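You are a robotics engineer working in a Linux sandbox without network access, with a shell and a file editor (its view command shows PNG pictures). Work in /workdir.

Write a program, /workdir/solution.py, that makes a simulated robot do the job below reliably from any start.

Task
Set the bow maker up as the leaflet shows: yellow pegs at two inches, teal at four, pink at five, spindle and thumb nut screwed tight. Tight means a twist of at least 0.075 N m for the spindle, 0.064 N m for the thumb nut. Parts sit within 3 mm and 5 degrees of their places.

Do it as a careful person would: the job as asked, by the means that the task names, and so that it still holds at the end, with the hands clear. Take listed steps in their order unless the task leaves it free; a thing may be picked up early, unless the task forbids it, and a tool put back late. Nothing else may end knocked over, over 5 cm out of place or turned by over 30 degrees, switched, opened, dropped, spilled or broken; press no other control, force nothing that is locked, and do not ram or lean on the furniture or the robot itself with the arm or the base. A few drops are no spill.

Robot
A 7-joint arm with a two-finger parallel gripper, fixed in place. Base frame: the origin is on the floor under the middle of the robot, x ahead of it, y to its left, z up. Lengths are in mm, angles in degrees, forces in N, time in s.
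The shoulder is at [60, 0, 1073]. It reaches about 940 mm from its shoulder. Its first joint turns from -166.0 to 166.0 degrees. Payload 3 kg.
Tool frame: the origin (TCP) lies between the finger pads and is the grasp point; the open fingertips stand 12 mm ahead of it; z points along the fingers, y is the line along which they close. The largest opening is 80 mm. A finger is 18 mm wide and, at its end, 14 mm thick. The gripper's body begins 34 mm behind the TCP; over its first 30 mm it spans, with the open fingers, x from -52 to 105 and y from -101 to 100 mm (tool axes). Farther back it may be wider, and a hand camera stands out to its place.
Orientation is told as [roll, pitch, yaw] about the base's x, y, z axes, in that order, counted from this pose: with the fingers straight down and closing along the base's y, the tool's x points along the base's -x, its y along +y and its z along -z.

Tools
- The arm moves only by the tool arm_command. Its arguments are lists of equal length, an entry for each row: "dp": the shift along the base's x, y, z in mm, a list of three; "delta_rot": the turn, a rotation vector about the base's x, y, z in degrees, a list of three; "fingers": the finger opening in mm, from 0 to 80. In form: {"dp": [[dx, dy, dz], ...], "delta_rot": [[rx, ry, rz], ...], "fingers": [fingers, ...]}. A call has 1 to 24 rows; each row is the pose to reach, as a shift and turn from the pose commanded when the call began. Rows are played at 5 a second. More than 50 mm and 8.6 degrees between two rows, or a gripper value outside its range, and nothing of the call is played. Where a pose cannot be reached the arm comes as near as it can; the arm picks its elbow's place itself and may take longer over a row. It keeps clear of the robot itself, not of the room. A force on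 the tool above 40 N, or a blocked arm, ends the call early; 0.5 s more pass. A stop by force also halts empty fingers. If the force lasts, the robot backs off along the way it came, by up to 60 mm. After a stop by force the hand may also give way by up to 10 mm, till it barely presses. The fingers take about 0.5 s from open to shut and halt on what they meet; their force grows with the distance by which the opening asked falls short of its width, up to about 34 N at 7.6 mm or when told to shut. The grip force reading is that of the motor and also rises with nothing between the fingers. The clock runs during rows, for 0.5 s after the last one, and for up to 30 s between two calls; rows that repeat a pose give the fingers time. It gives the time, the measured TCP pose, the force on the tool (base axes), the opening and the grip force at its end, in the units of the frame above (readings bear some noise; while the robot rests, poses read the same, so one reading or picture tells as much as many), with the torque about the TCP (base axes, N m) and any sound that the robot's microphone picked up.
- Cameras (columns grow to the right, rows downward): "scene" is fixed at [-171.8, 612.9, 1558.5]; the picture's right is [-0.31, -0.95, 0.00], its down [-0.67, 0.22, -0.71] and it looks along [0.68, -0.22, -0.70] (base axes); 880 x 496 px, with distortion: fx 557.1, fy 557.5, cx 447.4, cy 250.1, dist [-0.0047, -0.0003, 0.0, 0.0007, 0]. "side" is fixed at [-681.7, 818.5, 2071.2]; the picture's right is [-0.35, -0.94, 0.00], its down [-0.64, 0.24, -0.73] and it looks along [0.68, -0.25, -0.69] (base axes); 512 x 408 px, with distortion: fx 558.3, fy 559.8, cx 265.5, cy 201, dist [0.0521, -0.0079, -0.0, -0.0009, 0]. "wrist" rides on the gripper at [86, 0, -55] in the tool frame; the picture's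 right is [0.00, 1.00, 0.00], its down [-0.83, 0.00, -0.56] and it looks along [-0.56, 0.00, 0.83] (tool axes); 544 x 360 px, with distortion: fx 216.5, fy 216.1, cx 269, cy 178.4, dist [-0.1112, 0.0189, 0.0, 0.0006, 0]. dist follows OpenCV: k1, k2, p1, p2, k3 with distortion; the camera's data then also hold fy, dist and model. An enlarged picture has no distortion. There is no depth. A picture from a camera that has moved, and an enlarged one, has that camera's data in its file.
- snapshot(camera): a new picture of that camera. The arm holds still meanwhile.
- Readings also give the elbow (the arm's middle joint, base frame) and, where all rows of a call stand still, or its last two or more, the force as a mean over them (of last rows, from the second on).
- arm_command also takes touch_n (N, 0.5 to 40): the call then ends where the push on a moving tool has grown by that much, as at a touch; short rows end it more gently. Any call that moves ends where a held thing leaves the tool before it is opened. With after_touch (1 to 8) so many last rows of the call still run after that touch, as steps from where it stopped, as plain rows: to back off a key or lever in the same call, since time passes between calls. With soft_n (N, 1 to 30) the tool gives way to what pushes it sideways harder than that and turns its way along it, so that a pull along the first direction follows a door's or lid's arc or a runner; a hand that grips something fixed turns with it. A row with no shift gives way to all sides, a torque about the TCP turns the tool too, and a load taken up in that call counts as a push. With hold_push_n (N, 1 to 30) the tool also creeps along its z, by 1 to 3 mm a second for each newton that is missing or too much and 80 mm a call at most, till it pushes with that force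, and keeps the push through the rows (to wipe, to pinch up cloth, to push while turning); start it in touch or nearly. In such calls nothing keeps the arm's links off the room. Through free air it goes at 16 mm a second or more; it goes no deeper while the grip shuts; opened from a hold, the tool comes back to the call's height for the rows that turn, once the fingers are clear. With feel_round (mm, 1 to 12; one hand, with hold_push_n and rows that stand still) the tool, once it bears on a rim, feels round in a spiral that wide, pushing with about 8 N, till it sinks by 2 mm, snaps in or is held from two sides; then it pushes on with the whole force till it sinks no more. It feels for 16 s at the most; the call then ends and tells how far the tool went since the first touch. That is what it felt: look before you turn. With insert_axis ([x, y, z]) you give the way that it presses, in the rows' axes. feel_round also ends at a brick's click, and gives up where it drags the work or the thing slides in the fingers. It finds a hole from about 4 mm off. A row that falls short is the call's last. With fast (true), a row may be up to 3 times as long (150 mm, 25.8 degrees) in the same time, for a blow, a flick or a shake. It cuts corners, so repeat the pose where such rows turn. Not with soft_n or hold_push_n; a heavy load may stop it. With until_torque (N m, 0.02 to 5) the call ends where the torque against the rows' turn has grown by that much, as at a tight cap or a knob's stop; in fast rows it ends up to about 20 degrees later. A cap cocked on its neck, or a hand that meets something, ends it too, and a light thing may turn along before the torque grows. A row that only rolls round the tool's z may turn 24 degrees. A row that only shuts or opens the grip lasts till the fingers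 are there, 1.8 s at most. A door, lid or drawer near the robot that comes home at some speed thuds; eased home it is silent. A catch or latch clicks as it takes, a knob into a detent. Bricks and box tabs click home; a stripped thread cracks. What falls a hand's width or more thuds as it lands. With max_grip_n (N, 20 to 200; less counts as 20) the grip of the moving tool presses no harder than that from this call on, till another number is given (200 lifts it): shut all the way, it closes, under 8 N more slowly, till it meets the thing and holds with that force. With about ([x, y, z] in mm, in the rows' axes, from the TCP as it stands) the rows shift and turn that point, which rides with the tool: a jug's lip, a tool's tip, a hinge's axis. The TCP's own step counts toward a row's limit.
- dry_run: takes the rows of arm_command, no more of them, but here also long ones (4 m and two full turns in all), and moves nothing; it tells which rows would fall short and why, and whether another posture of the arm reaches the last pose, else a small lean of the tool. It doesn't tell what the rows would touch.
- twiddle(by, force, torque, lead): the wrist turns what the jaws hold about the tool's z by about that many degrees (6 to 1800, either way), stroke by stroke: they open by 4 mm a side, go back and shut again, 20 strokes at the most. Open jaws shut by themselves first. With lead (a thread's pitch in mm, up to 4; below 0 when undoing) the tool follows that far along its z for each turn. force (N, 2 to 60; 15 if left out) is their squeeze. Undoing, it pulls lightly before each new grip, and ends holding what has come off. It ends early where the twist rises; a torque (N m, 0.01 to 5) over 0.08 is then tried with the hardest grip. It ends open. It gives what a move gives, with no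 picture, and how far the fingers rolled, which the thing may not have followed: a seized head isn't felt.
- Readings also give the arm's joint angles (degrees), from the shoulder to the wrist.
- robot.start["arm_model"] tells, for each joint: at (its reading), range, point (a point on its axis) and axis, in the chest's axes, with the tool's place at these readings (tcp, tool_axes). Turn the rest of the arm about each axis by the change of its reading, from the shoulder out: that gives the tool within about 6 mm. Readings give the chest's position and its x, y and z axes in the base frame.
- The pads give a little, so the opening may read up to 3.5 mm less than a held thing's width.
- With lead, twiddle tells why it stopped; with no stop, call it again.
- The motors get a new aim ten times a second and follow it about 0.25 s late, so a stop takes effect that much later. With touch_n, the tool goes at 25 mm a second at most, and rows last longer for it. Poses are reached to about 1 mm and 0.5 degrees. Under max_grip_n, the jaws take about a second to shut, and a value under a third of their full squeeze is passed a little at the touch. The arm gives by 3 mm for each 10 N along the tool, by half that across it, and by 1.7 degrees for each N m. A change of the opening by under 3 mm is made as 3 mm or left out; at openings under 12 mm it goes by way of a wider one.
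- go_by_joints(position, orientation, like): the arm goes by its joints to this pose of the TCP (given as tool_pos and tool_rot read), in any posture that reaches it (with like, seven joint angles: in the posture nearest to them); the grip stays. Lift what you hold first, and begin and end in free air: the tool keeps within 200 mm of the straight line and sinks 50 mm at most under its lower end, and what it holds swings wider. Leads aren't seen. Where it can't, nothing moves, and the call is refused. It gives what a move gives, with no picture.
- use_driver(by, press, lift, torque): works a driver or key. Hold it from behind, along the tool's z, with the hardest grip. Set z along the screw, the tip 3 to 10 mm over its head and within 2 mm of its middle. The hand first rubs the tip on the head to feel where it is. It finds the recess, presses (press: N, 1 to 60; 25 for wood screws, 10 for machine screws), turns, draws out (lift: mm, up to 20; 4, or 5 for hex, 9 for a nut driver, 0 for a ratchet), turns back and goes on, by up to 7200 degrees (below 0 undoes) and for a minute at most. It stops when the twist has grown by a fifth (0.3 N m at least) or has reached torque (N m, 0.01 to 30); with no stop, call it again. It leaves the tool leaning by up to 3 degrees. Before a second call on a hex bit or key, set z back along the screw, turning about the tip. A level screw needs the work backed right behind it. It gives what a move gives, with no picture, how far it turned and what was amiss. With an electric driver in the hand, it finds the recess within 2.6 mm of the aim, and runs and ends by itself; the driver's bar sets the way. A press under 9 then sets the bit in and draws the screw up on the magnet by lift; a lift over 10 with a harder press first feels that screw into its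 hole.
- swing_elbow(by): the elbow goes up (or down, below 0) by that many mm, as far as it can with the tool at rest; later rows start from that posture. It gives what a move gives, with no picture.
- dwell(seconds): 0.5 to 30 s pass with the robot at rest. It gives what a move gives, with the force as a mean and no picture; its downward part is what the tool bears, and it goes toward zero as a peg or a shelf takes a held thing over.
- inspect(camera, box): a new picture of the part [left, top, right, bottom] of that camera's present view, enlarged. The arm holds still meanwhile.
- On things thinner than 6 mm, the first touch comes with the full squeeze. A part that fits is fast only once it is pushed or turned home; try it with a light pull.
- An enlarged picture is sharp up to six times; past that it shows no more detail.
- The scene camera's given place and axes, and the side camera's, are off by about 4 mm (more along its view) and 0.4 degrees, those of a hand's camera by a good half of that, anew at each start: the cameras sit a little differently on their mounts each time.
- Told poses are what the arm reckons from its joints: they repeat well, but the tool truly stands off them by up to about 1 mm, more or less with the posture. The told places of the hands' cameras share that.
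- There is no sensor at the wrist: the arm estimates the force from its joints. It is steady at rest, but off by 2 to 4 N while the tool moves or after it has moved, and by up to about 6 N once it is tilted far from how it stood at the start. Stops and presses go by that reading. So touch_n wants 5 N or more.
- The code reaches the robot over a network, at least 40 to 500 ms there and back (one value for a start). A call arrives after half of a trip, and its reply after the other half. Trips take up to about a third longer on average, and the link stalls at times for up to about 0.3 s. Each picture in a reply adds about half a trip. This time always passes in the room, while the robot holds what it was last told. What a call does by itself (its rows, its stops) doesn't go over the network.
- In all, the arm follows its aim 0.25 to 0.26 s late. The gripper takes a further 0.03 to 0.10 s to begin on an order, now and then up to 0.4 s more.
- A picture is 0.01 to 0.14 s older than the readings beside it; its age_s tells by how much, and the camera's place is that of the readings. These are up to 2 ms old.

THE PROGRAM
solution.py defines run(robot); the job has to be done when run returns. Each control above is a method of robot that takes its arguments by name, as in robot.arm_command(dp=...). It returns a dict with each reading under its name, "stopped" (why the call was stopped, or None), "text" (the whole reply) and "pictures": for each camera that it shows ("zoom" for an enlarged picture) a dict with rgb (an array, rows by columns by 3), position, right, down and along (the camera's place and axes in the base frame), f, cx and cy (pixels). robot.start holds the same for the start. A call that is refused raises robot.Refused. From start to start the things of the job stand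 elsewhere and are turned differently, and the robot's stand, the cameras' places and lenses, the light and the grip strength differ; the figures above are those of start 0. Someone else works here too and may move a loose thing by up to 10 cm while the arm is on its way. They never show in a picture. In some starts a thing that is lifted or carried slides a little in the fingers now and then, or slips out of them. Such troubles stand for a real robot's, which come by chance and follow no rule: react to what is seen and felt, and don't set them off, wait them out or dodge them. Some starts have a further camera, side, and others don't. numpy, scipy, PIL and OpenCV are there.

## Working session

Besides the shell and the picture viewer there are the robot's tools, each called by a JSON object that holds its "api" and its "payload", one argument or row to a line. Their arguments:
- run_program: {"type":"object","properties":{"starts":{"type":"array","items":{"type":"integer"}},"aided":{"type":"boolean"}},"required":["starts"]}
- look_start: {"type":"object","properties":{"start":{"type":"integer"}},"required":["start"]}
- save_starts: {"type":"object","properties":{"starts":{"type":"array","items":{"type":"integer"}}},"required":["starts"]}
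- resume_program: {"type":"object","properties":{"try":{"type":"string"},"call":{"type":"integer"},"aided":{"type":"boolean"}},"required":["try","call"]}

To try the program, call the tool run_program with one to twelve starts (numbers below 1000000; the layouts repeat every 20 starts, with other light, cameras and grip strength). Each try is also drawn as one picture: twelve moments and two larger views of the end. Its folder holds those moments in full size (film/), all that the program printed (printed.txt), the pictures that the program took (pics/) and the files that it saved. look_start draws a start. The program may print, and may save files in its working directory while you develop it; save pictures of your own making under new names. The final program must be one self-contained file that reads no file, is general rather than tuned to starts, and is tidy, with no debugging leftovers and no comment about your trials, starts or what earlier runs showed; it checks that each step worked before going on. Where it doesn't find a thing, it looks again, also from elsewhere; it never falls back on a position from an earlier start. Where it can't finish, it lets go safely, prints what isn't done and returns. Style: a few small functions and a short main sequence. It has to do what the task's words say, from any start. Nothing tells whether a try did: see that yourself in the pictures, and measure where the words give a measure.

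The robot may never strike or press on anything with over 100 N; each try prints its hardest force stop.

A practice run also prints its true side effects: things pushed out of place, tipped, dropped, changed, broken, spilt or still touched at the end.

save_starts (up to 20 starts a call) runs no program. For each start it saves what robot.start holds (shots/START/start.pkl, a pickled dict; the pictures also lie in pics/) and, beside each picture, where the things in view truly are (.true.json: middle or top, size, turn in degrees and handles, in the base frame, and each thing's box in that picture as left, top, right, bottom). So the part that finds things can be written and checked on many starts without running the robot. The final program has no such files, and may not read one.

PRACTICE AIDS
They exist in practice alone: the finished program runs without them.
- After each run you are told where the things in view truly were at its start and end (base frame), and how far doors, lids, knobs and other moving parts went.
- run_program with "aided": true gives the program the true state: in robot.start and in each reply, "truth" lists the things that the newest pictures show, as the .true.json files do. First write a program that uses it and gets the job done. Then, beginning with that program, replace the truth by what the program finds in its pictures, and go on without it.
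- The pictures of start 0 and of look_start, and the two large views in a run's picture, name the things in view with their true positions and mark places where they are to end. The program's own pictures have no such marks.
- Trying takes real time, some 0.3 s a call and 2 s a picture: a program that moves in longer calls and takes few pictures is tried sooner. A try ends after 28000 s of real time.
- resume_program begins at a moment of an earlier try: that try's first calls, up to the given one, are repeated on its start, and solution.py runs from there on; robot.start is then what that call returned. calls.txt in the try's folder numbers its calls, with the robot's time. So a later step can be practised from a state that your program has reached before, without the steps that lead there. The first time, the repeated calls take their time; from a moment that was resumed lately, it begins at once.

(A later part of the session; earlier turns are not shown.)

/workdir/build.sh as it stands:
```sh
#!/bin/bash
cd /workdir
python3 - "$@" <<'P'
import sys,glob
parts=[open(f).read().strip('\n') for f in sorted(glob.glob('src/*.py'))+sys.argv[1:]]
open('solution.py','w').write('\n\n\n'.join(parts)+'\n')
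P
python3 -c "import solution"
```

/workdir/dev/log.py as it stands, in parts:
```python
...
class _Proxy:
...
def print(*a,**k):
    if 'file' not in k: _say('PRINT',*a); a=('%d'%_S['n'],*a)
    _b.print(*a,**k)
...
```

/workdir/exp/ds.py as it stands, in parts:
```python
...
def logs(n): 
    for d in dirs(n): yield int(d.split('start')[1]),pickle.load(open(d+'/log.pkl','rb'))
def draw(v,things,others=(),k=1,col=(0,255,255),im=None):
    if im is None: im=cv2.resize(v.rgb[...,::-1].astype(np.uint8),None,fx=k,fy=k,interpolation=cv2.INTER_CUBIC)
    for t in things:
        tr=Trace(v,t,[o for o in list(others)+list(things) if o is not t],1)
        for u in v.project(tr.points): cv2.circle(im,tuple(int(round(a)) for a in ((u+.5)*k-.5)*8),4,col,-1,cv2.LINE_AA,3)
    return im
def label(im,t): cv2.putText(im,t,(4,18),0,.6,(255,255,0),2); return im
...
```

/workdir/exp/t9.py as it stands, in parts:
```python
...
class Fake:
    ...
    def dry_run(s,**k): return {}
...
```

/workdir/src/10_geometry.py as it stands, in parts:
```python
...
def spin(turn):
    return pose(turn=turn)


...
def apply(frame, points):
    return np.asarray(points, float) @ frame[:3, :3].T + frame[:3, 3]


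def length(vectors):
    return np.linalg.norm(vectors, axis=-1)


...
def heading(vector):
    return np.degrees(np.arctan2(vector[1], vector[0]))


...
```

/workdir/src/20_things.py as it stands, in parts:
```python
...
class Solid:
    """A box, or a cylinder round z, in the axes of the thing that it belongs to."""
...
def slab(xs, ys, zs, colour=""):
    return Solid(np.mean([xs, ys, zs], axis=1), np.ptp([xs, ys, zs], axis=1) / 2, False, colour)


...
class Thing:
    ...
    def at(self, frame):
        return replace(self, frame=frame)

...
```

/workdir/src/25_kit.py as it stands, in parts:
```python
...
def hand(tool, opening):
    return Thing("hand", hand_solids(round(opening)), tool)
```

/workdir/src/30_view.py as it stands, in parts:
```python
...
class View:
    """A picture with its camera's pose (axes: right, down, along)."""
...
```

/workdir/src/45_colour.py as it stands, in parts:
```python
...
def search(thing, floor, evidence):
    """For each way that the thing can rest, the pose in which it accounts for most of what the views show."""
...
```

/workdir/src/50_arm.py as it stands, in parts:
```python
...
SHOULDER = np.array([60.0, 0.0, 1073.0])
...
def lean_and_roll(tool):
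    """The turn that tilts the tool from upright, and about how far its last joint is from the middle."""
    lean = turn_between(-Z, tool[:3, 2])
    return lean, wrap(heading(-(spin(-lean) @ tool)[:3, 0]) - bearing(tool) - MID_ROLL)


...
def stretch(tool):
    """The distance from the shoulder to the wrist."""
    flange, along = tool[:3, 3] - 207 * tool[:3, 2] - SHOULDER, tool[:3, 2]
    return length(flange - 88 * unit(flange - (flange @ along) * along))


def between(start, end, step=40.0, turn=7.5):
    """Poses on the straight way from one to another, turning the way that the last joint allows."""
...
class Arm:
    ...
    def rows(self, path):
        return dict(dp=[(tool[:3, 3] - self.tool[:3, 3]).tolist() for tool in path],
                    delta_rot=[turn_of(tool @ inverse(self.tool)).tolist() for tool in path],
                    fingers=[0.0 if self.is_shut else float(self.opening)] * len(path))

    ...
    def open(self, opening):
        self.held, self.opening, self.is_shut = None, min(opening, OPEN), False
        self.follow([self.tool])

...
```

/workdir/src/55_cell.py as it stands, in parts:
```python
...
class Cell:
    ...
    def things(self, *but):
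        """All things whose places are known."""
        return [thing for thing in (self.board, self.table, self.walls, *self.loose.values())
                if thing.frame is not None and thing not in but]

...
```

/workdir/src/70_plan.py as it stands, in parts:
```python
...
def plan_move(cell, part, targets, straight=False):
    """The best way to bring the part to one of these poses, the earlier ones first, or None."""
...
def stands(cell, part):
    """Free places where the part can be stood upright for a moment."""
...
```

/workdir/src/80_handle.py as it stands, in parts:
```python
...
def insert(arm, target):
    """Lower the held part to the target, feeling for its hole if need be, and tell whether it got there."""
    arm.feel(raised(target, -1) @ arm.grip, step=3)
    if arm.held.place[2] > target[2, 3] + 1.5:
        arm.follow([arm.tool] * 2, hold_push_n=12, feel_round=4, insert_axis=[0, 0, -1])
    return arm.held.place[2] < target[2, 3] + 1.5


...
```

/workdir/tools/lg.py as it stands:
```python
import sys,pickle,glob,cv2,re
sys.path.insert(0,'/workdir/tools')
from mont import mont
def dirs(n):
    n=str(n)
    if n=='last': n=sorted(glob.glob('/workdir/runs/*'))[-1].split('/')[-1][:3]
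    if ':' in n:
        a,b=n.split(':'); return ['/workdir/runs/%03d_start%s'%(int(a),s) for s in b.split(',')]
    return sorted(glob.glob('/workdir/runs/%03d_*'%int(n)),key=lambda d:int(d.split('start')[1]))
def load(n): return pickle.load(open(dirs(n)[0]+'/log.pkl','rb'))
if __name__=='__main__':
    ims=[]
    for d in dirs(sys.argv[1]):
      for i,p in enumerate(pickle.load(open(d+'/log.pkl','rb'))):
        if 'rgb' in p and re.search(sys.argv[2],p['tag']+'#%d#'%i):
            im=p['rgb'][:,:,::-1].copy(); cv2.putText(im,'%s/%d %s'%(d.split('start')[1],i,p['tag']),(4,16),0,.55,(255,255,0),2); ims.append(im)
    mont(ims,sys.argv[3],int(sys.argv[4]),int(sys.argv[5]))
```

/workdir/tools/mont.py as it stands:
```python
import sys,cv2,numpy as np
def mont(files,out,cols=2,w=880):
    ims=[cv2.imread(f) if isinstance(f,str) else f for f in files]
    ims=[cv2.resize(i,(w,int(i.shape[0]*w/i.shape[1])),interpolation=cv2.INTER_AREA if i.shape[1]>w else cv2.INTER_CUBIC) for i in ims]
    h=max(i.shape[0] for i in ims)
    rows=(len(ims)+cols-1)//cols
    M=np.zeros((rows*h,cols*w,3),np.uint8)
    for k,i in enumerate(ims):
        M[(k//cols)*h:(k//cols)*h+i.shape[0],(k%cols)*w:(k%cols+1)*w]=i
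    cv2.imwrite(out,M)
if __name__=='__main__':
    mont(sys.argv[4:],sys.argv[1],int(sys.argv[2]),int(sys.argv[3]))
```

{"api": "run_program", "payload": {
  "starts": [0,1,2],
  "aided": true
}}

```text
start 0: the program ran to its end; ended at 710 s after 354 calls; force stops 0; side effects: none; picture: runs/014_start0/film.png
truly, at the start (base frame, mm): tall dowel middle [773.0, 233.0, 799.0], turned -54.0 degrees; tall dowel middle [797.0, 199.0, 799.0], turned -54.0 degrees; loop peg middle [737.0, 207.0, 775.0], turned -54.0 degrees; loop peg middle [691.0, 122.0, 775.0], turned -54.0 degrees; loop peg middle [702.0, 181.0, 775.0], turned -54.0 degrees; loop peg middle [762.0, 173.0, 775.0], turned -54.0 degrees; loop peg middle [666.0, 156.0, 775.0], turned -54.0 degrees; loop peg middle [726.0, 147.0, 775.0], turned -54.0 degrees; ribbon guide middle [231.0, 578.0, 785.0], turned 81.0 degrees; cork washer middle [224.0, 533.0, 766.0], turned -9.0 degrees; dotted ribbon reel middle [299.0, 354.0, 760.0], turned -161.0 degrees; wooden disc middle [411.0, 354.0, 745.0], turned -150.0 degrees; spindle middle [396.0, 771.0, 750.0], turned 173.0 degrees; thumb nut middle [463.0, 302.0, 747.0], turned -130.0 degrees; peg block middle [732.0, 177.0, 748.0], turned -54.0 degrees
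truly, at the end (base frame, mm): tall dowel middle [773.0, 233.0, 799.0], turned -54.0 degrees; tall dowel middle [797.0, 199.0, 799.0], turned -54.0 degrees; loop peg middle [737.0, 207.0, 775.0], turned -54.0 degrees; loop peg middle [691.0, 122.0, 775.0], turned -54.0 degrees; loop peg middle [702.0, 181.0, 775.0], turned -54.0 degrees; loop peg middle [762.0, 173.0, 775.0], turned -54.0 degrees; loop peg middle [666.0, 156.0, 775.0], turned -54.0 degrees; loop peg middle [726.0, 147.0, 775.0], turned -54.0 degrees; ribbon guide middle [231.0, 578.0, 785.0], turned 81.0 degrees; cork washer middle [223.0, 531.0, 766.0], turned -9.0 degrees; dotted ribbon reel middle [299.0, 354.0, 760.0], turned -161.0 degrees; wooden disc middle [411.0, 354.0, 745.0], turned -150.0 degrees; spindle middle [397.0, 522.0, 798.0], turned 113.0 degrees; thumb nut middle [463.0, 302.0, 747.0], turned -130.0 degrees; leaflet middle [733.0, 505.0, 888.0], turned -42.0 degrees; spindle block middle [230.0, 576.0, 756.0], turned -9.0 degrees
62 the spindle slipped out of the fingers
154 the cork washer is not where it should be
190 the cork washer is not where it should be
231 the cork washer is not where it should be
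264 the cork washer is not where it should be
304 the cork washer is not where it should be
345 the cork washer is not where it should be
352 Not done: cork washer, reel, wooden disc, thumb nut, ribbon guide, far dowel, near dowel, left yellow peg, right yellow peg, left teal peg, right teal peg, left pink peg, right pink peg

start 1: the program ran to its end; ended at 597 s after 253 calls; force stops 0; side effects: none; picture: runs/014_start1/film.png
truly, at the start (base frame, mm): tall dowel middle [711.0, 359.0, 799.0], turned -15.0 degrees; tall dowel middle [751.0, 349.0, 799.0], turned -15.0 degrees; loop peg middle [699.0, 317.0, 775.0], turned -15.0 degrees; loop peg middle [718.0, 221.0, 775.0], turned -15.0 degrees; loop peg middle [688.0, 274.0, 775.0], turned -15.0 degrees; loop peg middle [740.0, 306.0, 775.0], turned -15.0 degrees; loop peg middle [677.0, 232.0, 775.0], turned -15.0 degrees; loop peg middle [729.0, 264.0, 775.0], turned -15.0 degrees; ribbon guide middle [301.0, 728.0, 785.0], turned 8.0 degrees; cork washer middle [255.0, 721.0, 766.0], turned -82.0 degrees; dotted ribbon reel middle [259.0, 559.0, 760.0], turned -90.0 degrees; wooden disc middle [564.0, 586.0, 745.0], turned -53.0 degrees; spindle middle [409.0, 714.0, 750.0], turned 168.0 degrees; thumb nut middle [478.0, 400.0, 747.0], turned 90.0 degrees; spindle block middle [299.0, 728.0, 756.0], turned -82.0 degrees
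truly, at the end (base frame, mm): tall dowel middle [711.0, 359.0, 799.0], turned -15.0 degrees; tall dowel middle [751.0, 349.0, 799.0], turned -15.0 degrees; loop peg middle [699.0, 317.0, 775.0], turned -15.0 degrees; loop peg middle [718.0, 221.0, 775.0], turned -15.0 degrees; loop peg middle [688.0, 274.0, 775.0], turned -15.0 degrees; loop peg middle [740.0, 306.0, 775.0], turned -15.0 degrees; loop peg middle [677.0, 232.0, 775.0], turned -15.0 degrees; loop peg middle [729.0, 264.0, 775.0], turned -15.0 degrees; ribbon guide middle [300.0, 728.0, 785.0], turned 8.0 degrees; cork washer middle [253.0, 722.0, 766.0], turned -67.0 degrees; dotted ribbon reel middle [259.0, 559.0, 760.0], turned -90.0 degrees; wooden disc middle [564.0, 586.0, 745.0], turned -53.0 degrees; spindle middle [397.0, 593.0, 798.0], turned -24.0 degrees; thumb nut middle [478.0, 400.0, 747.0], turned 90.0 degrees; leaflet middle [671.0, 643.0, 888.0], turned -45.0 degrees; peg block middle [714.0, 290.0, 748.0], turned -15.0 degrees
109 the cork washer is not where it should be
142 the cork washer is not where it should be
175 the cork washer is not where it should be
202 the cork washer is not where it should be
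225 the cork washer is not where it should be
248 the cork washer is not where it should be
250 Not done: cork washer, reel, wooden disc, thumb nut, ribbon guide, far dowel, near dowel, left yellow peg, right yellow peg, left teal peg, right teal peg, left pink peg, right pink peg

start 2: the program ran to its end; ended at 1106 s after 330 calls; force stops 0; side effects: none; picture: runs/014_start2/film.png
truly, at the start (base frame, mm): tall dowel middle [772.0, 280.0, 799.0], turned -20.0 degrees; tall dowel middle [812.0, 266.0, 799.0], turned -20.0 degrees; loop peg middle [757.0, 239.0, 775.0], turned -20.0 degrees; loop peg middle [767.0, 142.0, 775.0], turned -20.0 degrees; loop peg middle [742.0, 197.0, 775.0], turned -20.0 degrees; loop peg middle [797.0, 224.0, 775.0], turned -20.0 degrees; loop peg middle [727.0, 156.0, 775.0], turned -20.0 degrees; loop peg middle [782.0, 183.0, 775.0], turned -20.0 degrees; ribbon guide middle [353.0, 647.0, 785.0], turned 45.0 degrees; cork washer middle [320.0, 614.0, 766.0], turned -45.0 degrees; dotted ribbon reel middle [720.0, 410.0, 760.0], turned 83.0 degrees; wooden disc middle [407.0, 392.0, 745.0], turned 80.0 degrees; spindle middle [399.0, 614.0, 750.0], turned -21.0 degrees; thumb nut middle [489.0, 310.0, 747.0], turned 139.0 degrees
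truly, at the end (base frame, mm): tall dowel middle [772.0, 280.0, 799.0], turned -20.0 degrees; tall dowel middle [812.0, 266.0, 799.0], turned -20.0 degrees; loop peg middle [757.0, 239.0, 775.0], turned -20.0 degrees; loop peg middle [767.0, 142.0, 775.0], turned -20.0 degrees; loop peg middle [742.0, 197.0, 775.0], turned -20.0 degrees; loop peg middle [797.0, 224.0, 775.0], turned -20.0 degrees; loop peg middle [727.0, 156.0, 775.0], turned -20.0 degrees; loop peg middle [782.0, 183.0, 775.0], turned -20.0 degrees; ribbon guide middle [353.0, 647.0, 785.0], turned 45.0 degrees; cork washer middle [315.0, 613.0, 770.0], turned -30.0 degrees; dotted ribbon reel middle [720.0, 410.0, 760.0], turned 83.0 degrees; wooden disc middle [407.0, 392.0, 745.0], turned 80.0 degrees; spindle middle [433.0, 557.0, 798.0], turned -20.0 degrees; thumb nut middle [489.0, 310.0, 747.0], turned 139.0 degrees; leaflet middle [695.0, 613.0, 888.0], turned -49.0 degrees; spindle block middle [351.0, 645.0, 756.0], turned -45.0 degrees
100 the spindle is not tight yet
125 the spindle is not tight yet
162 the cork washer is not where it should be
193 the cork washer is not where it should be
232 the cork washer was not found
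268 the cork washer was not found
288 the cork washer is not where it should be
326 the cork washer was not found
328 Not done: cork washer, reel, wooden disc, thumb nut, ribbon guide, far dowel, near dowel, left yellow peg, right yellow peg, left teal peg, right teal peg, left pink peg, right pink peg
```

```bash
cd /workdir; sed -n 14,110p runs/014_start0/dev.txt | grep -v "travel" | cut -c1-230
```

```text
  27   40.3 STOCK {}
  28   40.3    dry_run short row 3, 4, 5, 6, 8, 9 (row 3: joint 7 at its end (1 is at the shoulder); short by 18.0 mm and 22.0 degrees; no clear post
  29   40.3    dry_run short row 3, 4, 5, 6, 8, 9 (row 3: joint 7 at its end (1 is at the shoulder); short by 18.0 mm and 22.0 degrees; another postu
  30   40.3    dry_run short row 4, 5, 6, 7, 8, 9 (row 4: the arm is stretched; short by 33.0 mm and 0.0 degrees; another posture of the arm reaches 
  31   40.3    dry_run short row 4, 5, 6 (row 4: the arm is stretched; short by 33.0 mm and 0.0 degrees; another posture of the arm reaches the last 
  32   40.3    dry_run short row 4, 5, 6 (row 4: the arm is stretched; short by 33.0 mm and 0.0 degrees; another posture of the arm reaches the last 
  33   40.3    dry_run short row 4, 5, 6, 7, 8, 9 (row 4: the arm is stretched; short by 33.0 mm and 0.0 degrees; another posture of the arm reaches 
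  34   40.3    dry_run short row 4, 5, 6, 7, 8, 9 (row 4: the arm is stretched; short by 33.0 mm and 0.0 degrees; another posture of the arm reaches 
  35   40.3    dry_run short row 4, 5, 6 (row 4: joint 6 at its end (1 is at the shoulder); short by 45.0 mm and 0.0 degrees; another posture of the 
  36   40.3    dry_run short row 4, 5, 6, 7, 8, 9 (row 4: joint 6 at its end (1 is at the shoulder); short by 45.0 mm and 0.0 degrees; another postur
  37   40.3    dry_run short row 4, 5, 6, 7, 8, 9 (row 4: joint 6 at its end (1 is at the shoulder); short by 45.0 mm and 0.0 degrees; another postur
  38   40.3    dry_run short row 4, 5, 6 (row 4: the arm is stretched; short by 25.0 mm and 0.0 degrees; another posture of the arm reaches the last 
  39   40.3    dry_run short row 4, 5, 6, 7, 8, 9 (row 4: the arm is stretched; short by 25.0 mm and 0.0 degrees; another posture of the arm reaches 
  40   40.3    dry_run short row 4, 5, 6 (row 4: the arm is stretched; short by 33.0 mm and 0.0 degrees; another posture of the arm reaches the last 
  41   40.3    dry_run short row 4, 5, 6 (row 4: joint 6 at its end (1 is at the shoulder); short by 45.0 mm and 0.0 degrees; another posture of the 
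  42   40.3    dry_run short row 4, 5, 6 (row 4: the arm is stretched; short by 32.0 mm and 0.0 degrees; another posture of the arm reaches the last 
  43   40.3    dry_run short row 4, 5, 6, 7, 8, 9, 10 (row 4: the arm is stretched; short by 33.0 mm and 0.0 degrees; another posture of the arm reac
  44   40.3    dry_run short row 3, 4, 5, 6 (row 3: joint 7 at its end (1 is at the shoulder); short by 18.0 mm and 20.0 degrees; another posture of 
  45   40.3    dry_run short row 3, 4, 5, 6 (row 3: joint 7 at its end (1 is at the shoulder); short by 18.0 mm and 20.0 degrees; another posture of 
  46   40.3    dry_run short row 4, 5, 6 (row 4: joint 6 at its end (1 is at the shoulder); short by 45.0 mm and 0.0 degrees; another posture of the 
  47   40.3    dry_run short row 3, 4, 5, 6 (row 3: joint 7 at its end (1 is at the shoulder); short by 17.0 mm and 20.0 degrees; another posture of 
  48   40.3    dry_run short row 4, 5, 6 (row 4: the arm is stretched; short by 25.0 mm and 0.0 degrees; another posture of the arm reaches the last 
  49   40.3    dry_run short row 4, 5, 6, 7, 8, 9, 10 (row 4: the arm is stretched; short by 25.0 mm and 0.0 degrees; another posture of the arm reac
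  50   40.3    dry_run short row 4, 5, 6, 7, 8, 9 (row 4: joint 6 at its end (1 is at the shoulder); short by 45.0 mm and 0.0 degrees; another postur
  51   40.3    dry_run short row 4, 5, 6, 7, 8, 9 (row 4: joint 6 at its end (1 is at the shoulder); short by 45.0 mm and 0.0 degrees; another postur
  52   40.3 PLAN spindle stopover cost 7.6 grip [13.5, 0.0, 50.0] 16/-60 > 8/-45 7.6s
  56   85.4    approach arm_ 3 [388.1, 736.8, 812.6] [15.0, -8.1, 47.6] err [0.0, -0.1, -0.4] F [1.3, -1.2, 1.0] w 22.0 j7 11.1   
  57   85.4 MEASURE rest spindle d [0.5, 0.7, -0.0] [0.0, -0.0, 0.7] q [0.75, 0.77, 'p0.12'] vs truth [-0.3, 0.1, 0.3]
  58   87.4    take arm_ 2 [387.6, 741.3, 798.8] [15.0, -8.1, 48.1] err [-0.1, -0.1, 0.2] F [1.4, -0.1, 0.1] w 22.0 j7 10.7   
  59   90.4    take/feel arm_ 11 [383.2, 752.4, 760.3] [14.9, -8.0, 48.7] err [-0.4, 0.1, -0.1] F [2.0, -0.1, 0.9] w 22.0 j7 10.4   
  60   91.7    take/shut arm_ 2 [383.2, 752.3, 760.4] [15.0, -8.0, 48.6] err [0.0, -0.1, 0.1] F [1.3, -0.3, 1.2] w 10.6 j7 10.4   
  61   93.2    put/feel arm_ 3 [383.4, 752.9, 770.5] [14.9, -8.0, 48.7] err [0.2, 0.6, 0.1] F [1.0, -0.1, -1.1] w 10.3 j7 10.6   
  62   94.5 PRINT the spindle slipped out of the fingers
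  63   95.7    let_go/open arm_ 1 [383.8, 752.8, 810.1] [15.3, -7.7, 48.5] err [-0.3, 0.0, -0.4] F [0.7, -1.0, -0.4] w 22.0 j7 11.2   
  64   97.2    let_go/back_off arm_ 4 [390.6, 738.0, 863.3] [15.3, -7.8, 48.5] err [0.6, 0.1, 0.6] F [0.5, 0.9, -0.7] w 22.0 j7 10.9   
  67  102.7    survey/open arm_ 1 [238.4, 547.9, 1002.4] [0.2, 0.0, 45.0] err [0.1, 0.4, 0.0] F [1.0, -0.6, -0.7] w 79.8 j7 28.9   
  77  114.1 STOCK {'spindle': [375.0, 805.0, 754.0]}
  78  114.1 PLAN spindle stopover cost 7.7 grip [9.0, 0.0, 56.0] 8/-47 > 8/-45 2.2s
  82  130.0    approach arm_ 3 [348.4, 747.0, 809.9] [0.1, -8.1, 65.8] err [-0.6, 0.4, -0.1] F [0.7, -0.3, 0.7] w 22.4 j7 6.0   
  83  130.0 MEASURE rest spindle d [1.7, 0.8, 0.0] [0.0, -0.0, 0.5] q [0.77, 0.77, 'p0.17'] vs truth [0.2, 1.5, 0.3]
  84  132.1    take arm_ 2 [352.4, 749.0, 795.6] [-0.2, -7.7, 66.7] err [0.4, -0.2, 0.4] F [0.7, -0.2, -1.4] w 22.4 j7 5.0   
  85  135.0    take/feel arm_ 11 [354.6, 754.2, 754.7] [-0.2, -8.1, 66.7] err [0.4, -0.1, -0.8] F [1.1, -0.3, -0.9] w 22.4 j7 4.7   
  86  136.4    take/shut arm_ 2 [354.7, 754.2, 755.0] [-0.2, -8.2, 66.7] err [0.1, 0.0, 0.3] F [1.1, -1.0, -0.8] w 11.0 j7 4.7   
  87  137.8    put/feel arm_ 3 [354.3, 753.5, 765.4] [-0.2, -8.0, 66.7] err [-0.4, -0.7, 0.4] F [1.3, -0.5, -1.9] w 11.0 j7 4.8   
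  91  144.5 MEASURE hand spindle d [-0.1, -0.1, -0.1] [-0.0, 0.1, -0.2] q [0.76, 0.76, 0.77, 'p0.05'] vs truth [0.6, 0.8, -0.3]
  91  144.5 AIM [-0.33, -0.33, 0.0] 0.38
  92  146.6    put arm_ 2 [519.0, 168.6, 759.5] [0.1, -8.5, 19.7] err [-0.3, -0.3, -0.3] F [1.5, -1.5, -2.1] w 11.0 j7 -4.9   
  93  147.8    put/insert/feel arm_ 2 [519.2, 169.8, 754.7] [0.1, -8.5, 20.2] err [-0.1, 0.9, 0.9] F [1.2, -0.8, 1.3] w 11.0 j7 -5.2   
  94  148.9    put/open arm_ 1 [519.1, 169.7, 754.5] [0.0, -8.1, 20.2] err [-0.1, -0.1, -0.2] F [2.0, -0.4, 0.9] w 22.0 j7 -5.2   
  95  150.5    put/back_off arm_ 4 [512.4, 166.6, 808.7] [0.0, -8.1, 20.2] err [0.6, -0.4, -0.3] F [1.2, -0.4, -1.4] w 22.0 j7 -4.2   
  96  150.5 MEASURE rest spindle d [-1.8, 8.2, -1.0] [0.4, -3.0, 4.4] q [0.22, 0.71, 'p0.18'] vs truth [1.8, 1.5, -2.1]
  97  150.5 PLAN spindle stopover cost 9.4 grip [11.0, 0.0, 38.0] 42/-39 > 57/4 4.3s
 101  163.8    approach arm_ 3 [501.0, 165.4, 796.3] [-1.1, -42.7, 25.3] err [0.0, 0.2, -1.0] F [2.3, -0.3, 0.5] w 22.0 j7 -105.8   
 102  163.8 MEASURE rest spindle d [0.4, 0.5, 0.0] [-0.0, 0.0, -0.3] q [0.76, 0.76, 'p0.13'] vs truth [2.2, 2.1, -2.1]
 103  166.0    take arm_ 2 [510.1, 170.2, 786.9] [-0.8, -42.9, 24.7] err [-0.5, 0.1, 0.5] F [2.2, -0.1, 0.2] w 22.0 j7 -105.3   
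 104  168.9    take/feel arm_ 11 [535.6, 180.9, 756.8] [-0.8, -42.9, 24.7] err [-0.0, -0.0, -0.3] F [1.1, -0.9, 0.3] w 22.0 j7 -104.4   
 105  170.3    take/shut arm_ 2 [535.4, 181.1, 757.0] [-0.8, -42.9, 24.7] err [-0.2, 0.2, 0.2] F [1.0, -0.5, 0.4] w 11.4 j7 -104.4   
 106  171.8    put/feel arm_ 3 [535.3, 181.1, 771.0] [-0.8, -42.8, 24.7] err [-0.1, 0.0, 0.0] F [0.8, -0.7, -2.7] w 11.4 j7 -103.9   
 110  179.3 MEASURE hand spindle d [-0.6, 0.0, -1.0] [-0.0, 2.7, -0.2] q [0.5, 0.86, 0.59, 'p0.22'] vs truth [-0.6, 0.2, -2.3]
 110  179.3 AIM [-0.0, -0.13, 0.0] 0.94
 111  181.5    put arm_ 2 [511.0, 421.1, 820.5] [-0.3, 55.2, 104.8] err [-0.5, -0.2, 0.1] F [-1.9, -3.5, -4.0] w 11.4 j7 -66.0   
 112  183.5    put/insert/feel arm_ 6 [511.8, 421.4, 805.5] [-0.3, 55.3, 104.8] err [0.3, 0.1, 0.1] F [-0.7, -3.4, -3.4] w 11.4 j7 -65.0   
 113  184.6    put/open arm_ 1 [511.7, 421.5, 805.4] [-0.3, 55.2, 104.8] err [-0.1, 0.1, -0.1] F [-0.8, -3.4, -2.4] w 22.4 j7 -65.0   
 114  186.2    put/back_off arm_ 4 [499.7, 465.1, 836.5] [-0.3, 55.2, 104.8] err [-0.2, 0.0, -0.3] F [-0.9, -2.9, -4.0] w 22.4 j7 -63.7   
 115  186.2 MEASURE rest spindle d [0.6, 0.3, -0.0] [-0.0, 0.0, -0.0] q [0.78, 0.82, 'p0.04'] vs truth [-0.8, 0.2, 0.4]
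 116  186.2 PLAN spindle final cost 0.0 grip [0.0, 0.0, 50.0] 0/-42 > 0/-42 0.2s
 120  195.7    approach arm_ 3 [514.1, 413.7, 873.0] [0.2, 0.0, 45.0] err [-0.2, -0.5, 0.1] F [-0.6, -0.8, -0.4] w 22.4 j7 -38.6   
 121  195.7 MEASURE rest spindle d [-0.4, -0.5, -0.0] [0.0, 0.0, -0.0] q [0.79, 0.83, 'p-0.02'] vs truth [-1.2, -0.4, 0.4]
 122  197.8    take arm_ 2 [513.7, 414.0, 858.0] [-0.3, -0.3, 45.0] err [-0.1, 0.4, 0.1] F [-0.2, -2.0, -0.2] w 22.4 j7 -38.9   
 123  200.7    take/feel arm_ 11 [513.7, 413.6, 817.1] [0.0, 0.0, 45.4] err [-0.1, -0.0, -0.8] F [0.7, -1.3, 0.2] w 22.4 j7 -40.5   
 124  202.1    take/shut arm_ 2 [513.7, 413.8, 817.4] [0.1, -0.1, 45.4] err [0.0, 0.2, 0.3] F [0.8, -1.2, 0.1] w 12.2 j7 -40.5   
 125  203.7    put/feel arm_ 4 [513.5, 413.7, 836.6] [0.1, 0.0, 45.4] err [-0.2, -0.1, 0.2] F [-0.3, -0.4, -2.9] w 12.2 j7 -39.8   
```

```bash
cd /workdir; cat > exp/rl.py <<'P'
from ds import *
def entry(e):
    p=dict(e,rgb=cv2.imdecode(e['png'],1))
    class F: start=dict(tool_pos=[0,0,0],tool_rot=[0,0,0],gripper_width=80,stopped=None); dry_run=lambda s,**k:{}
    c=Cell(F()); c.table.solids=[Solid(m,h,False,'table') for m,h in e['table']]; c.table_tint=e['tint']; c.mount=e['mount']; c.arm.tool=e['tool']; c.arm.width=e['width']
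    for t in [c.board,c.table,*c.loose.values()]:
        if t.name in e['state']: t.frame,t.fixed=e['state'][t.name]
    return c,View(p,e['cam'],hand(e['tool'],e['width']))
if __name__=='__main__':
    import re
    ims=[]
    for s,L in logs(sys.argv[1]):
        for e in L:
            if re.search(sys.argv[2],e['tag']+'#%d#'%e['n']):
                c,v=entry(e); T=[]
                if 'part' in e: p=c.loose[e['part']]; T=[p.at(e['after'])]; O=c.things(p)
                else: T=[t for t in c.things(c.table)]; O=[]
                ims.append(label(draw(v,T if len(sys.argv)<7 else [],O),'%d/%d %s'%(s,e['n'],e['tag'])))
    print(len(ims)); mont(ims[:24],sys.argv[3],int(sys.argv[4]),int(sys.argv[5]))
P
grep -h "MEASURE.*washer" runs/014_start1/dev.txt | cut -c1-200 | head; python3 exp/rl.py 14:1 'washer' v/a.png 3 480
```

```text
 102  328.2 MEASURE rest cork washer d [-0.4, 0.5, -0.0] [0.0, -0.0, 0.0] q [0.81, 0.82, 'p-0.04'] vs truth [-0.3, -0.1, -0.1]
 109  340.6 MEASURE hand cork washer d [0.0, 0.0, 0.0] [-0.0, 0.0, 0.0] q [0.77, 0.81, 0.82, 'p-0.23'] vs truth [-0.0, -1.0, 0.6]
 113  347.7 MEASURE hand cork washer d [0.0, 0.0, 0.0] [0.0, -0.0, -0.0] q [0.71, 0.77, 0.77, 'p-0.24'] vs truth [0.8, -0.1, 0.4]
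 135  386.2 MEASURE rest cork washer d [-1.4, 0.3, 0.0] [-0.0, -0.0, -0.0] q [0.79, 0.83, 'p-0.02'] vs truth [-1.7, 0.5, -0.8]
 142  398.7 MEASURE hand cork washer d [0.0, 0.0, 0.0] [0.0, 0.0, -0.0] q [0.75, 0.8, 0.79, 'p-0.26'] vs truth [0.2, 0.8, -0.7]
 146  405.7 MEASURE hand cork washer d [0.0, 0.0, 0.0] [0.0, 0.0, 0.0] q [0.76, 0.76, 0.75, 'p-0.27'] vs truth [-0.4, -0.8, -1.7]
 168  444.1 MEASURE rest cork washer d [-1.7, 0.1, 0.0] [-0.0, 0.0, -0.0] q [0.8, 0.84, 'p-0.01'] vs truth [-1.5, 0.1, -1.7]
 175  457.3 MEASURE hand cork washer d [0.0, 0.0, 0.0] [0.0, -0.0, -0.0] q [0.74, 0.83, 0.83, 'p-0.24'] vs truth [0.1, 1.1, -2.6]
 179  464.4 MEASURE hand cork washer d [0.0, 0.0, 0.0] [-0.0, -0.0, 0.0] q [0.78, 0.78, 0.79, 'p-0.27'] vs truth [-2.0, 0.7, -1.3]
 202  504.9 MEASURE rest cork washer d [0.0, 0.0, 0.0] [-0.0, -0.0, -0.0] q [0.79, 0.85, 'p-0.10'] vs truth [0.5, 1.5, -3.1]
12
```

View /workdir/v/a.png

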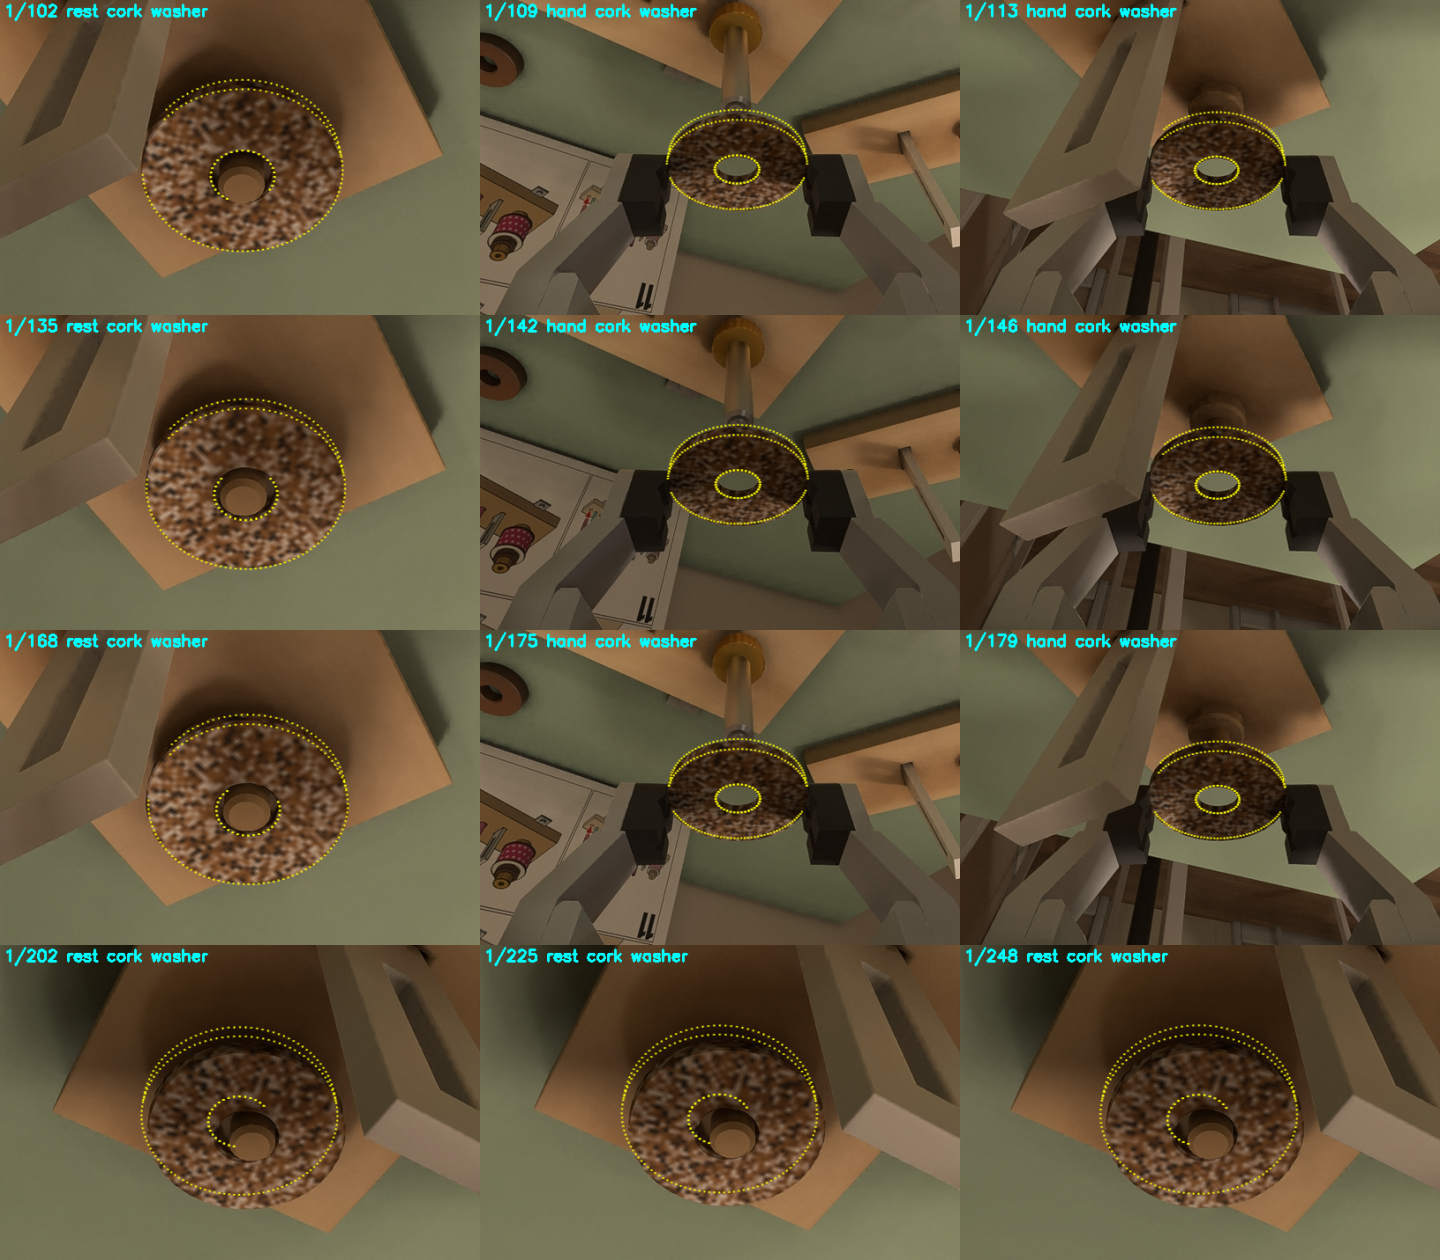

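```bash
cd /workdir; sed -n 26,30p runs/014_start0/calls.txt; wc -l runs/014_start0/calls.txt; grep -E "start_thread|tighten|MEASURE place|AIM" runs/014_start0/dev.txt | sed -n 3,16p | cut -c1-250;  echo; awk '$1>=76 && $1<=152' runs/014_start2/dev.txt | grep -v -E "travel|survey" | cut -c1-250
```

```text
26 40.3 s arm_command
27 40.5 s snapshot
28 66.9 s dry_run
29 67.1 s dry_run
30 67.4 s dry_run
354 runs/014_start0/calls.txt
 129  212.1 AIM [-0.51, 0.11, 0.0] 0.93
 131  216.1    put/start_thread/feel arm_ 6 [396.5, 522.0, 826.3] [0.0, -0.2, -117.5] err [-0.1, 0.1, 2.8] F [1.1, 0.2, -2.5] w 11.8 j7 -202.7  STOP stopped in row 5: the force on the tool changed by as much as was asked; the commanded pose now lies 
 132  220.8    put/start_thread arm_ 20 [396.7, 522.1, 825.7] [-0.1, 0.0, 102.1] err [0.9, 0.2, -0.6] F [-0.1, -3.0, 2.4] w 11.8 j7 -71.9   
 133  225.6    put/start_thread arm_ 20 [396.8, 522.0, 824.9] [-0.1, -0.1, -37.9] err [-0.7, -0.5, -0.8] F [0.8, -3.2, 3.1] w 11.8 j7 61.5   
 134  228.8    put/start_thread/feel arm_ 12 [396.8, 522.0, 824.9] [-0.1, -0.1, -37.8] err [0.0, 0.0, -8.0] F [1.9, -2.2, -5.2] w 11.8 j7 61.4  STOP stopped in row 12: the force on the tool changed by as much as was asked; the commanded pose now lies
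 135  229.9    put/start_thread arm_ 2 [396.8, 522.0, 824.9] [-0.1, -0.1, -37.8] err [0.0, 0.0, -0.5] F [2.5, -1.5, -4.2] w 11.8 j7 61.4   
 138  233.4    tighten/open arm_ 1 [396.9, 522.2, 880.7] [-0.1, -0.1, -37.8] err [-0.1, 0.1, 0.1] F [-0.3, -0.5, -1.6] w 22.0 j7 63.9   
 139  234.6    tighten/travel arm_ 2 [396.8, 522.1, 886.6] [-0.1, -0.1, -37.8] err [-0.1, -0.1, 0.3] F [0.3, -1.4, -0.5] w 22.0 j7 64.1   
 140  239.4    tighten/travel arm_ 20 [396.5, 521.8, 886.1] [0.0, 0.3, 102.0] err [-0.0, 0.2, -0.2] F [-0.6, -1.2, -1.5] w 22.0 j7 -63.9   
 141  239.4 MEASURE place spindle d [-0.2, 0.4, -0.0] [0.5, 0.4, -0.0] q [0.78, 0.78, 'p0.02'] vs truth [-0.5, -0.2, 0.8]
 142  243.9    tighten/feel arm_ 14 [396.5, 521.9, 831.2] [-0.2, -0.1, 102.3] err [-0.2, 0.3, -0.1] F [1.0, -1.8, -0.7] w 22.0 j7 -67.3   
 143  304.2    tighten twid 0 [396.4, 522.2, 826.8] [-0.2, -0.2, -78.6]  F [1.4, -1.3, -0.1] w 19.8 j7 118.9 1080.0  
 144  378.1    tighten twid 0 [396.8, 522.0, 824.2] [0.0, 0.7, 53.0]  F [0.7, -1.3, -0.5] w 19.4 j7 6.2 815.0 STOP the twist at the wrist rose to the torque asked for 
 145  379.0    tighten/open arm_ 1 [396.8, 522.1, 824.2] [0.0, 0.7, 53.1] err [0.0, 0.1, 0.0] F [0.7, -1.4, -0.5] w 22.4 j7 6.2   

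  76  171.2    take/feel arm_ 11 [550.0, 449.3, 815.8] [-0.3, 0.3, 44.6] err [0.1, -0.6, -0.3] F [0.5, 0.8, -0.1] w 22.3 j7 27.9   
  77  172.7    take/shut arm_ 2 [550.0, 449.3, 816.0] [-0.3, 0.3, 44.6] err [0.0, 0.0, 0.2] F [0.2, 0.7, -0.1] w 12.1 j7 27.9   
  78  174.8    put/feel arm_ 5 [550.5, 449.0, 837.8] [-0.3, 0.3, 44.6] err [0.5, -0.3, -0.2] F [0.9, 0.7, -1.7] w 12.1 j7 27.2   
  82  183.9 MEASURE hand spindle d [-0.2, -0.0, -0.2] [-0.0, -0.0, -0.0] q [0.68, 0.72, 0.73, 'p0.02'] vs truth [-1.6, -1.5, -1.2]
  82  183.9 AIM [-0.51, 0.14, 0.0] 0.88
  83  186.5    put arm_ 2 [433.9, 557.5, 832.4] [-0.1, 0.3, -118.8] err [1.0, -0.2, -0.3] F [0.8, 0.7, -1.2] w 12.1 j7 -149.9   
  84  188.9    put/start_thread/feel arm_ 6 [432.4, 556.5, 824.0] [0.1, -0.3, -118.8] err [-0.5, -1.2, -0.7] F [-0.3, -3.0, 1.1] w 11.9 j7 -149.9  STOP stopped in row 6: the force on the tool changed by as much as was asked; the commanded pose now li
  85  193.9    put/start_thread arm_ 20 [433.0, 557.6, 823.5] [-0.1, -0.2, 101.6] err [0.7, 2.7, -0.5] F [3.9, 2.8, 3.4] w 11.9 j7 -15.2   
  86  199.0    put/start_thread arm_ 20 [433.5, 556.7, 823.1] [0.2, -0.2, -38.5] err [1.1, -2.3, -0.4] F [3.2, -2.5, 5.3] w 11.9 j7 113.2   
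  87  202.4    put/start_thread/feel arm_ 12 [433.5, 556.6, 823.1] [0.1, -0.1, -38.5] err [0.0, -0.1, -8.0] F [4.3, 0.1, -1.5] w 11.9 j7 111.4  STOP stopped in row 12: the force on the tool changed by as much as was asked; the commanded pose now lies
  88  203.8    put/start_thread arm_ 2 [433.5, 556.6, 823.1] [0.2, -0.2, -38.5] err [0.0, -0.1, -0.5] F [6.1, -0.2, -1.4] w 11.9 j7 111.5   
  89  205.5    put/open arm_ 1 [433.5, 556.6, 823.1] [0.1, -0.1, -38.4] err [0.0, 0.0, 0.0] F [1.3, -0.4, 1.2] w 21.8 j7 111.3   
  90  207.2    put/back_off arm_ 4 [432.0, 557.0, 879.4] [0.2, -0.1, -38.4] err [-1.4, 0.4, 1.3] F [2.0, 0.1, 0.6] w 21.8 j7 109.6   
  91  208.3    tighten/open arm_ 1 [431.8, 557.1, 879.2] [0.1, -0.1, -38.4] err [-0.2, 0.1, -0.2] F [2.0, 0.1, 0.6] w 21.8 j7 109.6   
  94  214.7 MEASURE place spindle d [-1.0, 2.0, 0.2] [-0.5, 0.0, -0.0] q [0.73, 0.72, 'p0.04'] vs truth [0.1, 1.4, -0.9]
  95  219.8    tighten/feel arm_ 14 [432.7, 558.1, 829.6] [0.0, -0.3, 101.3] err [-0.2, -0.5, 0.0] F [-0.1, -0.5, 0.9] w 21.8 j7 -17.8   
  96  279.4    tighten twid 0 [432.9, 557.6, 827.7] [0.3, 0.5, -69.7]  F [0.8, 0.0, -0.7] w 20.5 j7 118.7 1070.0  
  97  345.0    tighten twid 0 [434.0, 556.2, 825.7] [0.1, -0.2, -55.2]  F [-1.3, -0.5, -0.3] w 19.4 j7 106.7 860.0 STOP it turns too hard, or the strokes slip, at about 0.14 N m 
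  98  346.7    tighten/open arm_ 1 [434.0, 556.2, 825.7] [0.1, -0.2, -55.2] err [0.0, 0.0, 0.0] F [-1.3, -0.5, -0.3] w 22.5 j7 106.7   
  99  348.4    tighten/back_off arm_ 4 [433.8, 556.2, 880.5] [0.1, -0.2, -55.2] err [-0.0, -0.1, -0.2] F [-0.5, -0.8, -1.6] w 22.5 j7 107.3   
 100  348.4 MEASURE place spindle d [-0.1, -1.2, 0.1] [0.0, -0.1, 0.0] q [0.83, 0.82, 'p-0.01'] vs truth [-0.1, 0.3, 1.3]
 100  348.4 PRINT the spindle is not tight yet
 101  350.8    let_go/open arm_ 1 [433.9, 556.2, 880.4] [0.1, -0.2, -55.2] err [0.1, 0.0, -0.1] F [-0.5, -1.0, -1.6] w 22.5 j7 107.3   
 102  352.5    let_go/back_off arm_ 4 [433.7, 556.1, 935.4] [0.1, -0.2, -55.2] err [-0.0, -0.2, 0.0] F [0.4, 0.1, -1.1] w 22.5 j7 107.9   
 114  371.7 STOCK {}
 115  377.9    tighten/open arm_ 1 [719.3, 136.8, 1003.5] [-0.1, 0.1, 44.9] err [0.0, -0.1, 0.0] F [0.2, -1.0, 0.0] w 22.1 j7 -37.7   
 118  383.8 MEASURE place spindle d [0.3, 0.3, -0.9] [0.8, 0.3, 0.0] q [0.68, 0.75, 'p0.04'] vs truth [0.4, 0.2, 0.3]
 119  388.8    tighten/feel arm_ 14 [433.3, 557.3, 825.4] [0.2, -0.2, 101.5] err [-0.1, 0.3, 0.6] F [-0.1, 0.1, -0.1] w 22.1 j7 -43.4   
 120  449.8    tighten twid 0 [432.9, 557.3, 825.6] [0.1, 0.3, -69.0]  F [-0.9, 0.4, -1.2] w 19.6 j7 118.9 890.0  
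 121  518.1    tighten twid 0 [433.3, 556.7, 824.8] [0.0, -0.2, -69.4]  F [-0.7, 0.0, 0.2] w 19.6 j7 118.6 900.0  
 122  585.4    tighten twid 0 [432.9, 557.4, 824.3] [0.1, -0.3, -70.1]  F [0.2, 0.3, -0.5] w 19.6 j7 118.8 900.0  
 123  587.2    tighten/open arm_ 1 [432.9, 557.4, 824.3] [0.1, -0.3, -70.1] err [0.0, 0.0, 0.0] F [0.2, 0.2, -0.6] w 22.7 j7 118.8   
 124  588.9    tighten/back_off arm_ 4 [433.0, 557.3, 879.3] [0.1, -0.2, -70.1] err [0.3, -0.3, 0.0] F [0.5, 0.8, -1.7] w 22.7 j7 118.9   
 125  588.9 MEASURE place spindle d [0.1, -0.9, 0.1] [-0.3, -0.1, -0.0] q [0.81, 0.82, 'p0.00'] vs truth [0.5, -0.6, -0.1]
 125  588.9 PRINT the spindle is not tight yet
 126  591.4    let_go/open arm_ 1 [433.1, 557.3, 879.2] [0.1, -0.2, -70.1] err [0.1, 0.0, -0.1] F [0.5, 0.7, -1.7] w 22.7 j7 118.9   
 127  593.1    let_go/back_off arm_ 4 [432.1, 557.8, 934.5] [0.1, -0.2, -70.1] err [-0.8, 0.4, 0.3] F [0.3, 0.1, -1.3] w 22.7 j7 118.9   
 140  613.8 STOCK {}
 141  620.0    tighten/open arm_ 1 [720.1, 136.6, 1002.6] [-0.4, 0.3, 44.9] err [-0.1, 0.1, 0.0] F [-0.5, -0.5, -1.5] w 22.1 j7 -41.3   
 144  626.0 MEASURE place spindle d [-0.3, 1.3, 0.1] [0.1, 0.1, 0.0] q [0.76, 0.74, 'p0.02'] vs truth [0.2, 0.7, -0.0]
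 145  631.1    tighten/feel arm_ 14 [433.2, 557.2, 824.6] [0.0, -0.1, 101.5] err [0.1, -0.4, 0.1] F [0.5, 0.0, 1.1] w 22.1 j7 -49.0   
 146  695.6    tighten twid 0 [433.2, 557.1, 825.2] [0.0, 0.7, 78.3]  F [0.0, 0.6, 0.3] w 19.4 j7 -15.2 724.0 STOP the twist at the wrist rose to the torque asked for 
 147  696.9    tighten/open arm_ 1 [433.2, 557.1, 825.2] [0.0, 0.7, 78.3] err [0.0, 0.0, 0.0] F [0.1, 0.6, 0.3] w 22.5 j7 -15.2   
 148  698.6    tighten/back_off arm_ 4 [433.1, 557.3, 880.4] [0.0, 0.7, 78.3] err [-0.2, -0.5, 0.2] F [1.0, 0.7, -1.7] w 22.5 j7 -15.9   
 149  698.6 MEASURE place spindle d [-0.2, -0.4, -0.1] [0.4, 0.1, 0.0] q [0.77, 0.77, 'p0.05'] vs truth [0.1, 0.0, 0.6]
 150  698.6 PLAN cork washer final cost 4.5 grip [0.0, 0.0, 11.4] 0/82 > 0/-41 2.4s
```

```bash
cd /workdir; ls runs/014_start0; cat > tools/state.py <<'P'
# usage: state.py RUN:start n  -> writes dev/state.py with the cell state logged at or before call n
import sys,pickle,base64
sys.path.insert(0,'/workdir/tools')
from lg import load
L=load(sys.argv[1]); e=[x for x in L if x['n']<=int(sys.argv[2])][-1]; lens=[x for x in L if 'dist' in x][0]
d={k:e[k] for k in('state','table','tint','mount')}; d['lens']={k:lens[k] for k in('f','fy','cx','cy','dist')}
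open('/workdir/dev/state.py','w').write('''import base64
def get_bearings(cell):
    e=_pk.loads(base64.b64decode(%r))
    cell.table.solids=[Solid(m,h,False,'table') for m,h in e['table']]; cell.table_tint=e['tint']; cell.mount=e['mount']
    (left,front,_),(right,back,_)=e['table'][0][0]-e['table'][0][1],e['table'][0][0]+e['table'][0][1]
    cell.walls.solids=[slab(xs,ys,(-80,800)) for xs,ys in(((left,right),(back,back+300)),((left-300,left),(front,back)),((right,right+300),(front,back)))]
    for t in [cell.board,cell.table,cell.walls,*cell.loose.values()]:
        if t.name in e['state']: t.frame,t.fixed=e['state'][t.name]
_pi=_Proxy.__init__
def _pi2(s,r): _pi(s,r); s.start=r.dwell(seconds=0.5)
_Proxy.__init__=_pi2
'''%base64.b64encode(pickle.dumps(d)).decode()); print(e['tag'],e['n'])
P
python3 tools/state.py 14:0 55
cat > dev/x1.py <<'P'
def _run(robot):
    cell=Cell(robot); get_bearings(cell); arm=cell.arm; k=[0]
    def cf(stops):
        path=[tool for leg in zip([arm.tool,*stops],stops) for tool in between(*leg,step=500,turn=45)]
        r=robot.dry_run(**arm.rows(path[:24])).get("would fall short"); k[0]+=1
        if k[0]%3==1:
            def d(T):
                l,ro=lean_and_roll(T); b=heading(T[:3,3]-SHOULDER); z=apply(spin(-b*Z),T[:3,2]); return 'r%d o%d s%d ro%d S%d'%(length((T[:3,3]-SHOULDER)[:2]),np.degrees(np.arcsin(z[0])),np.degrees(np.arcsin(z[1])),ro,stretch(T))
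            _b.print(' | '.join('%d:'%(i+1)+d(T) for i,T in enumerate(path)),'\n   ',str(r)[:170])
        return False
    arm.can_follow=cf
    plan_move(cell,cell.parts[0],stands(cell,cell.parts[0]))
P
./build.sh dev/log.py dev/state.py dev/x1.py
```

```text
calls.txt
dev.txt
film
film.png
log.pkl
pics
printed.txt
solution.py
wide 55
```

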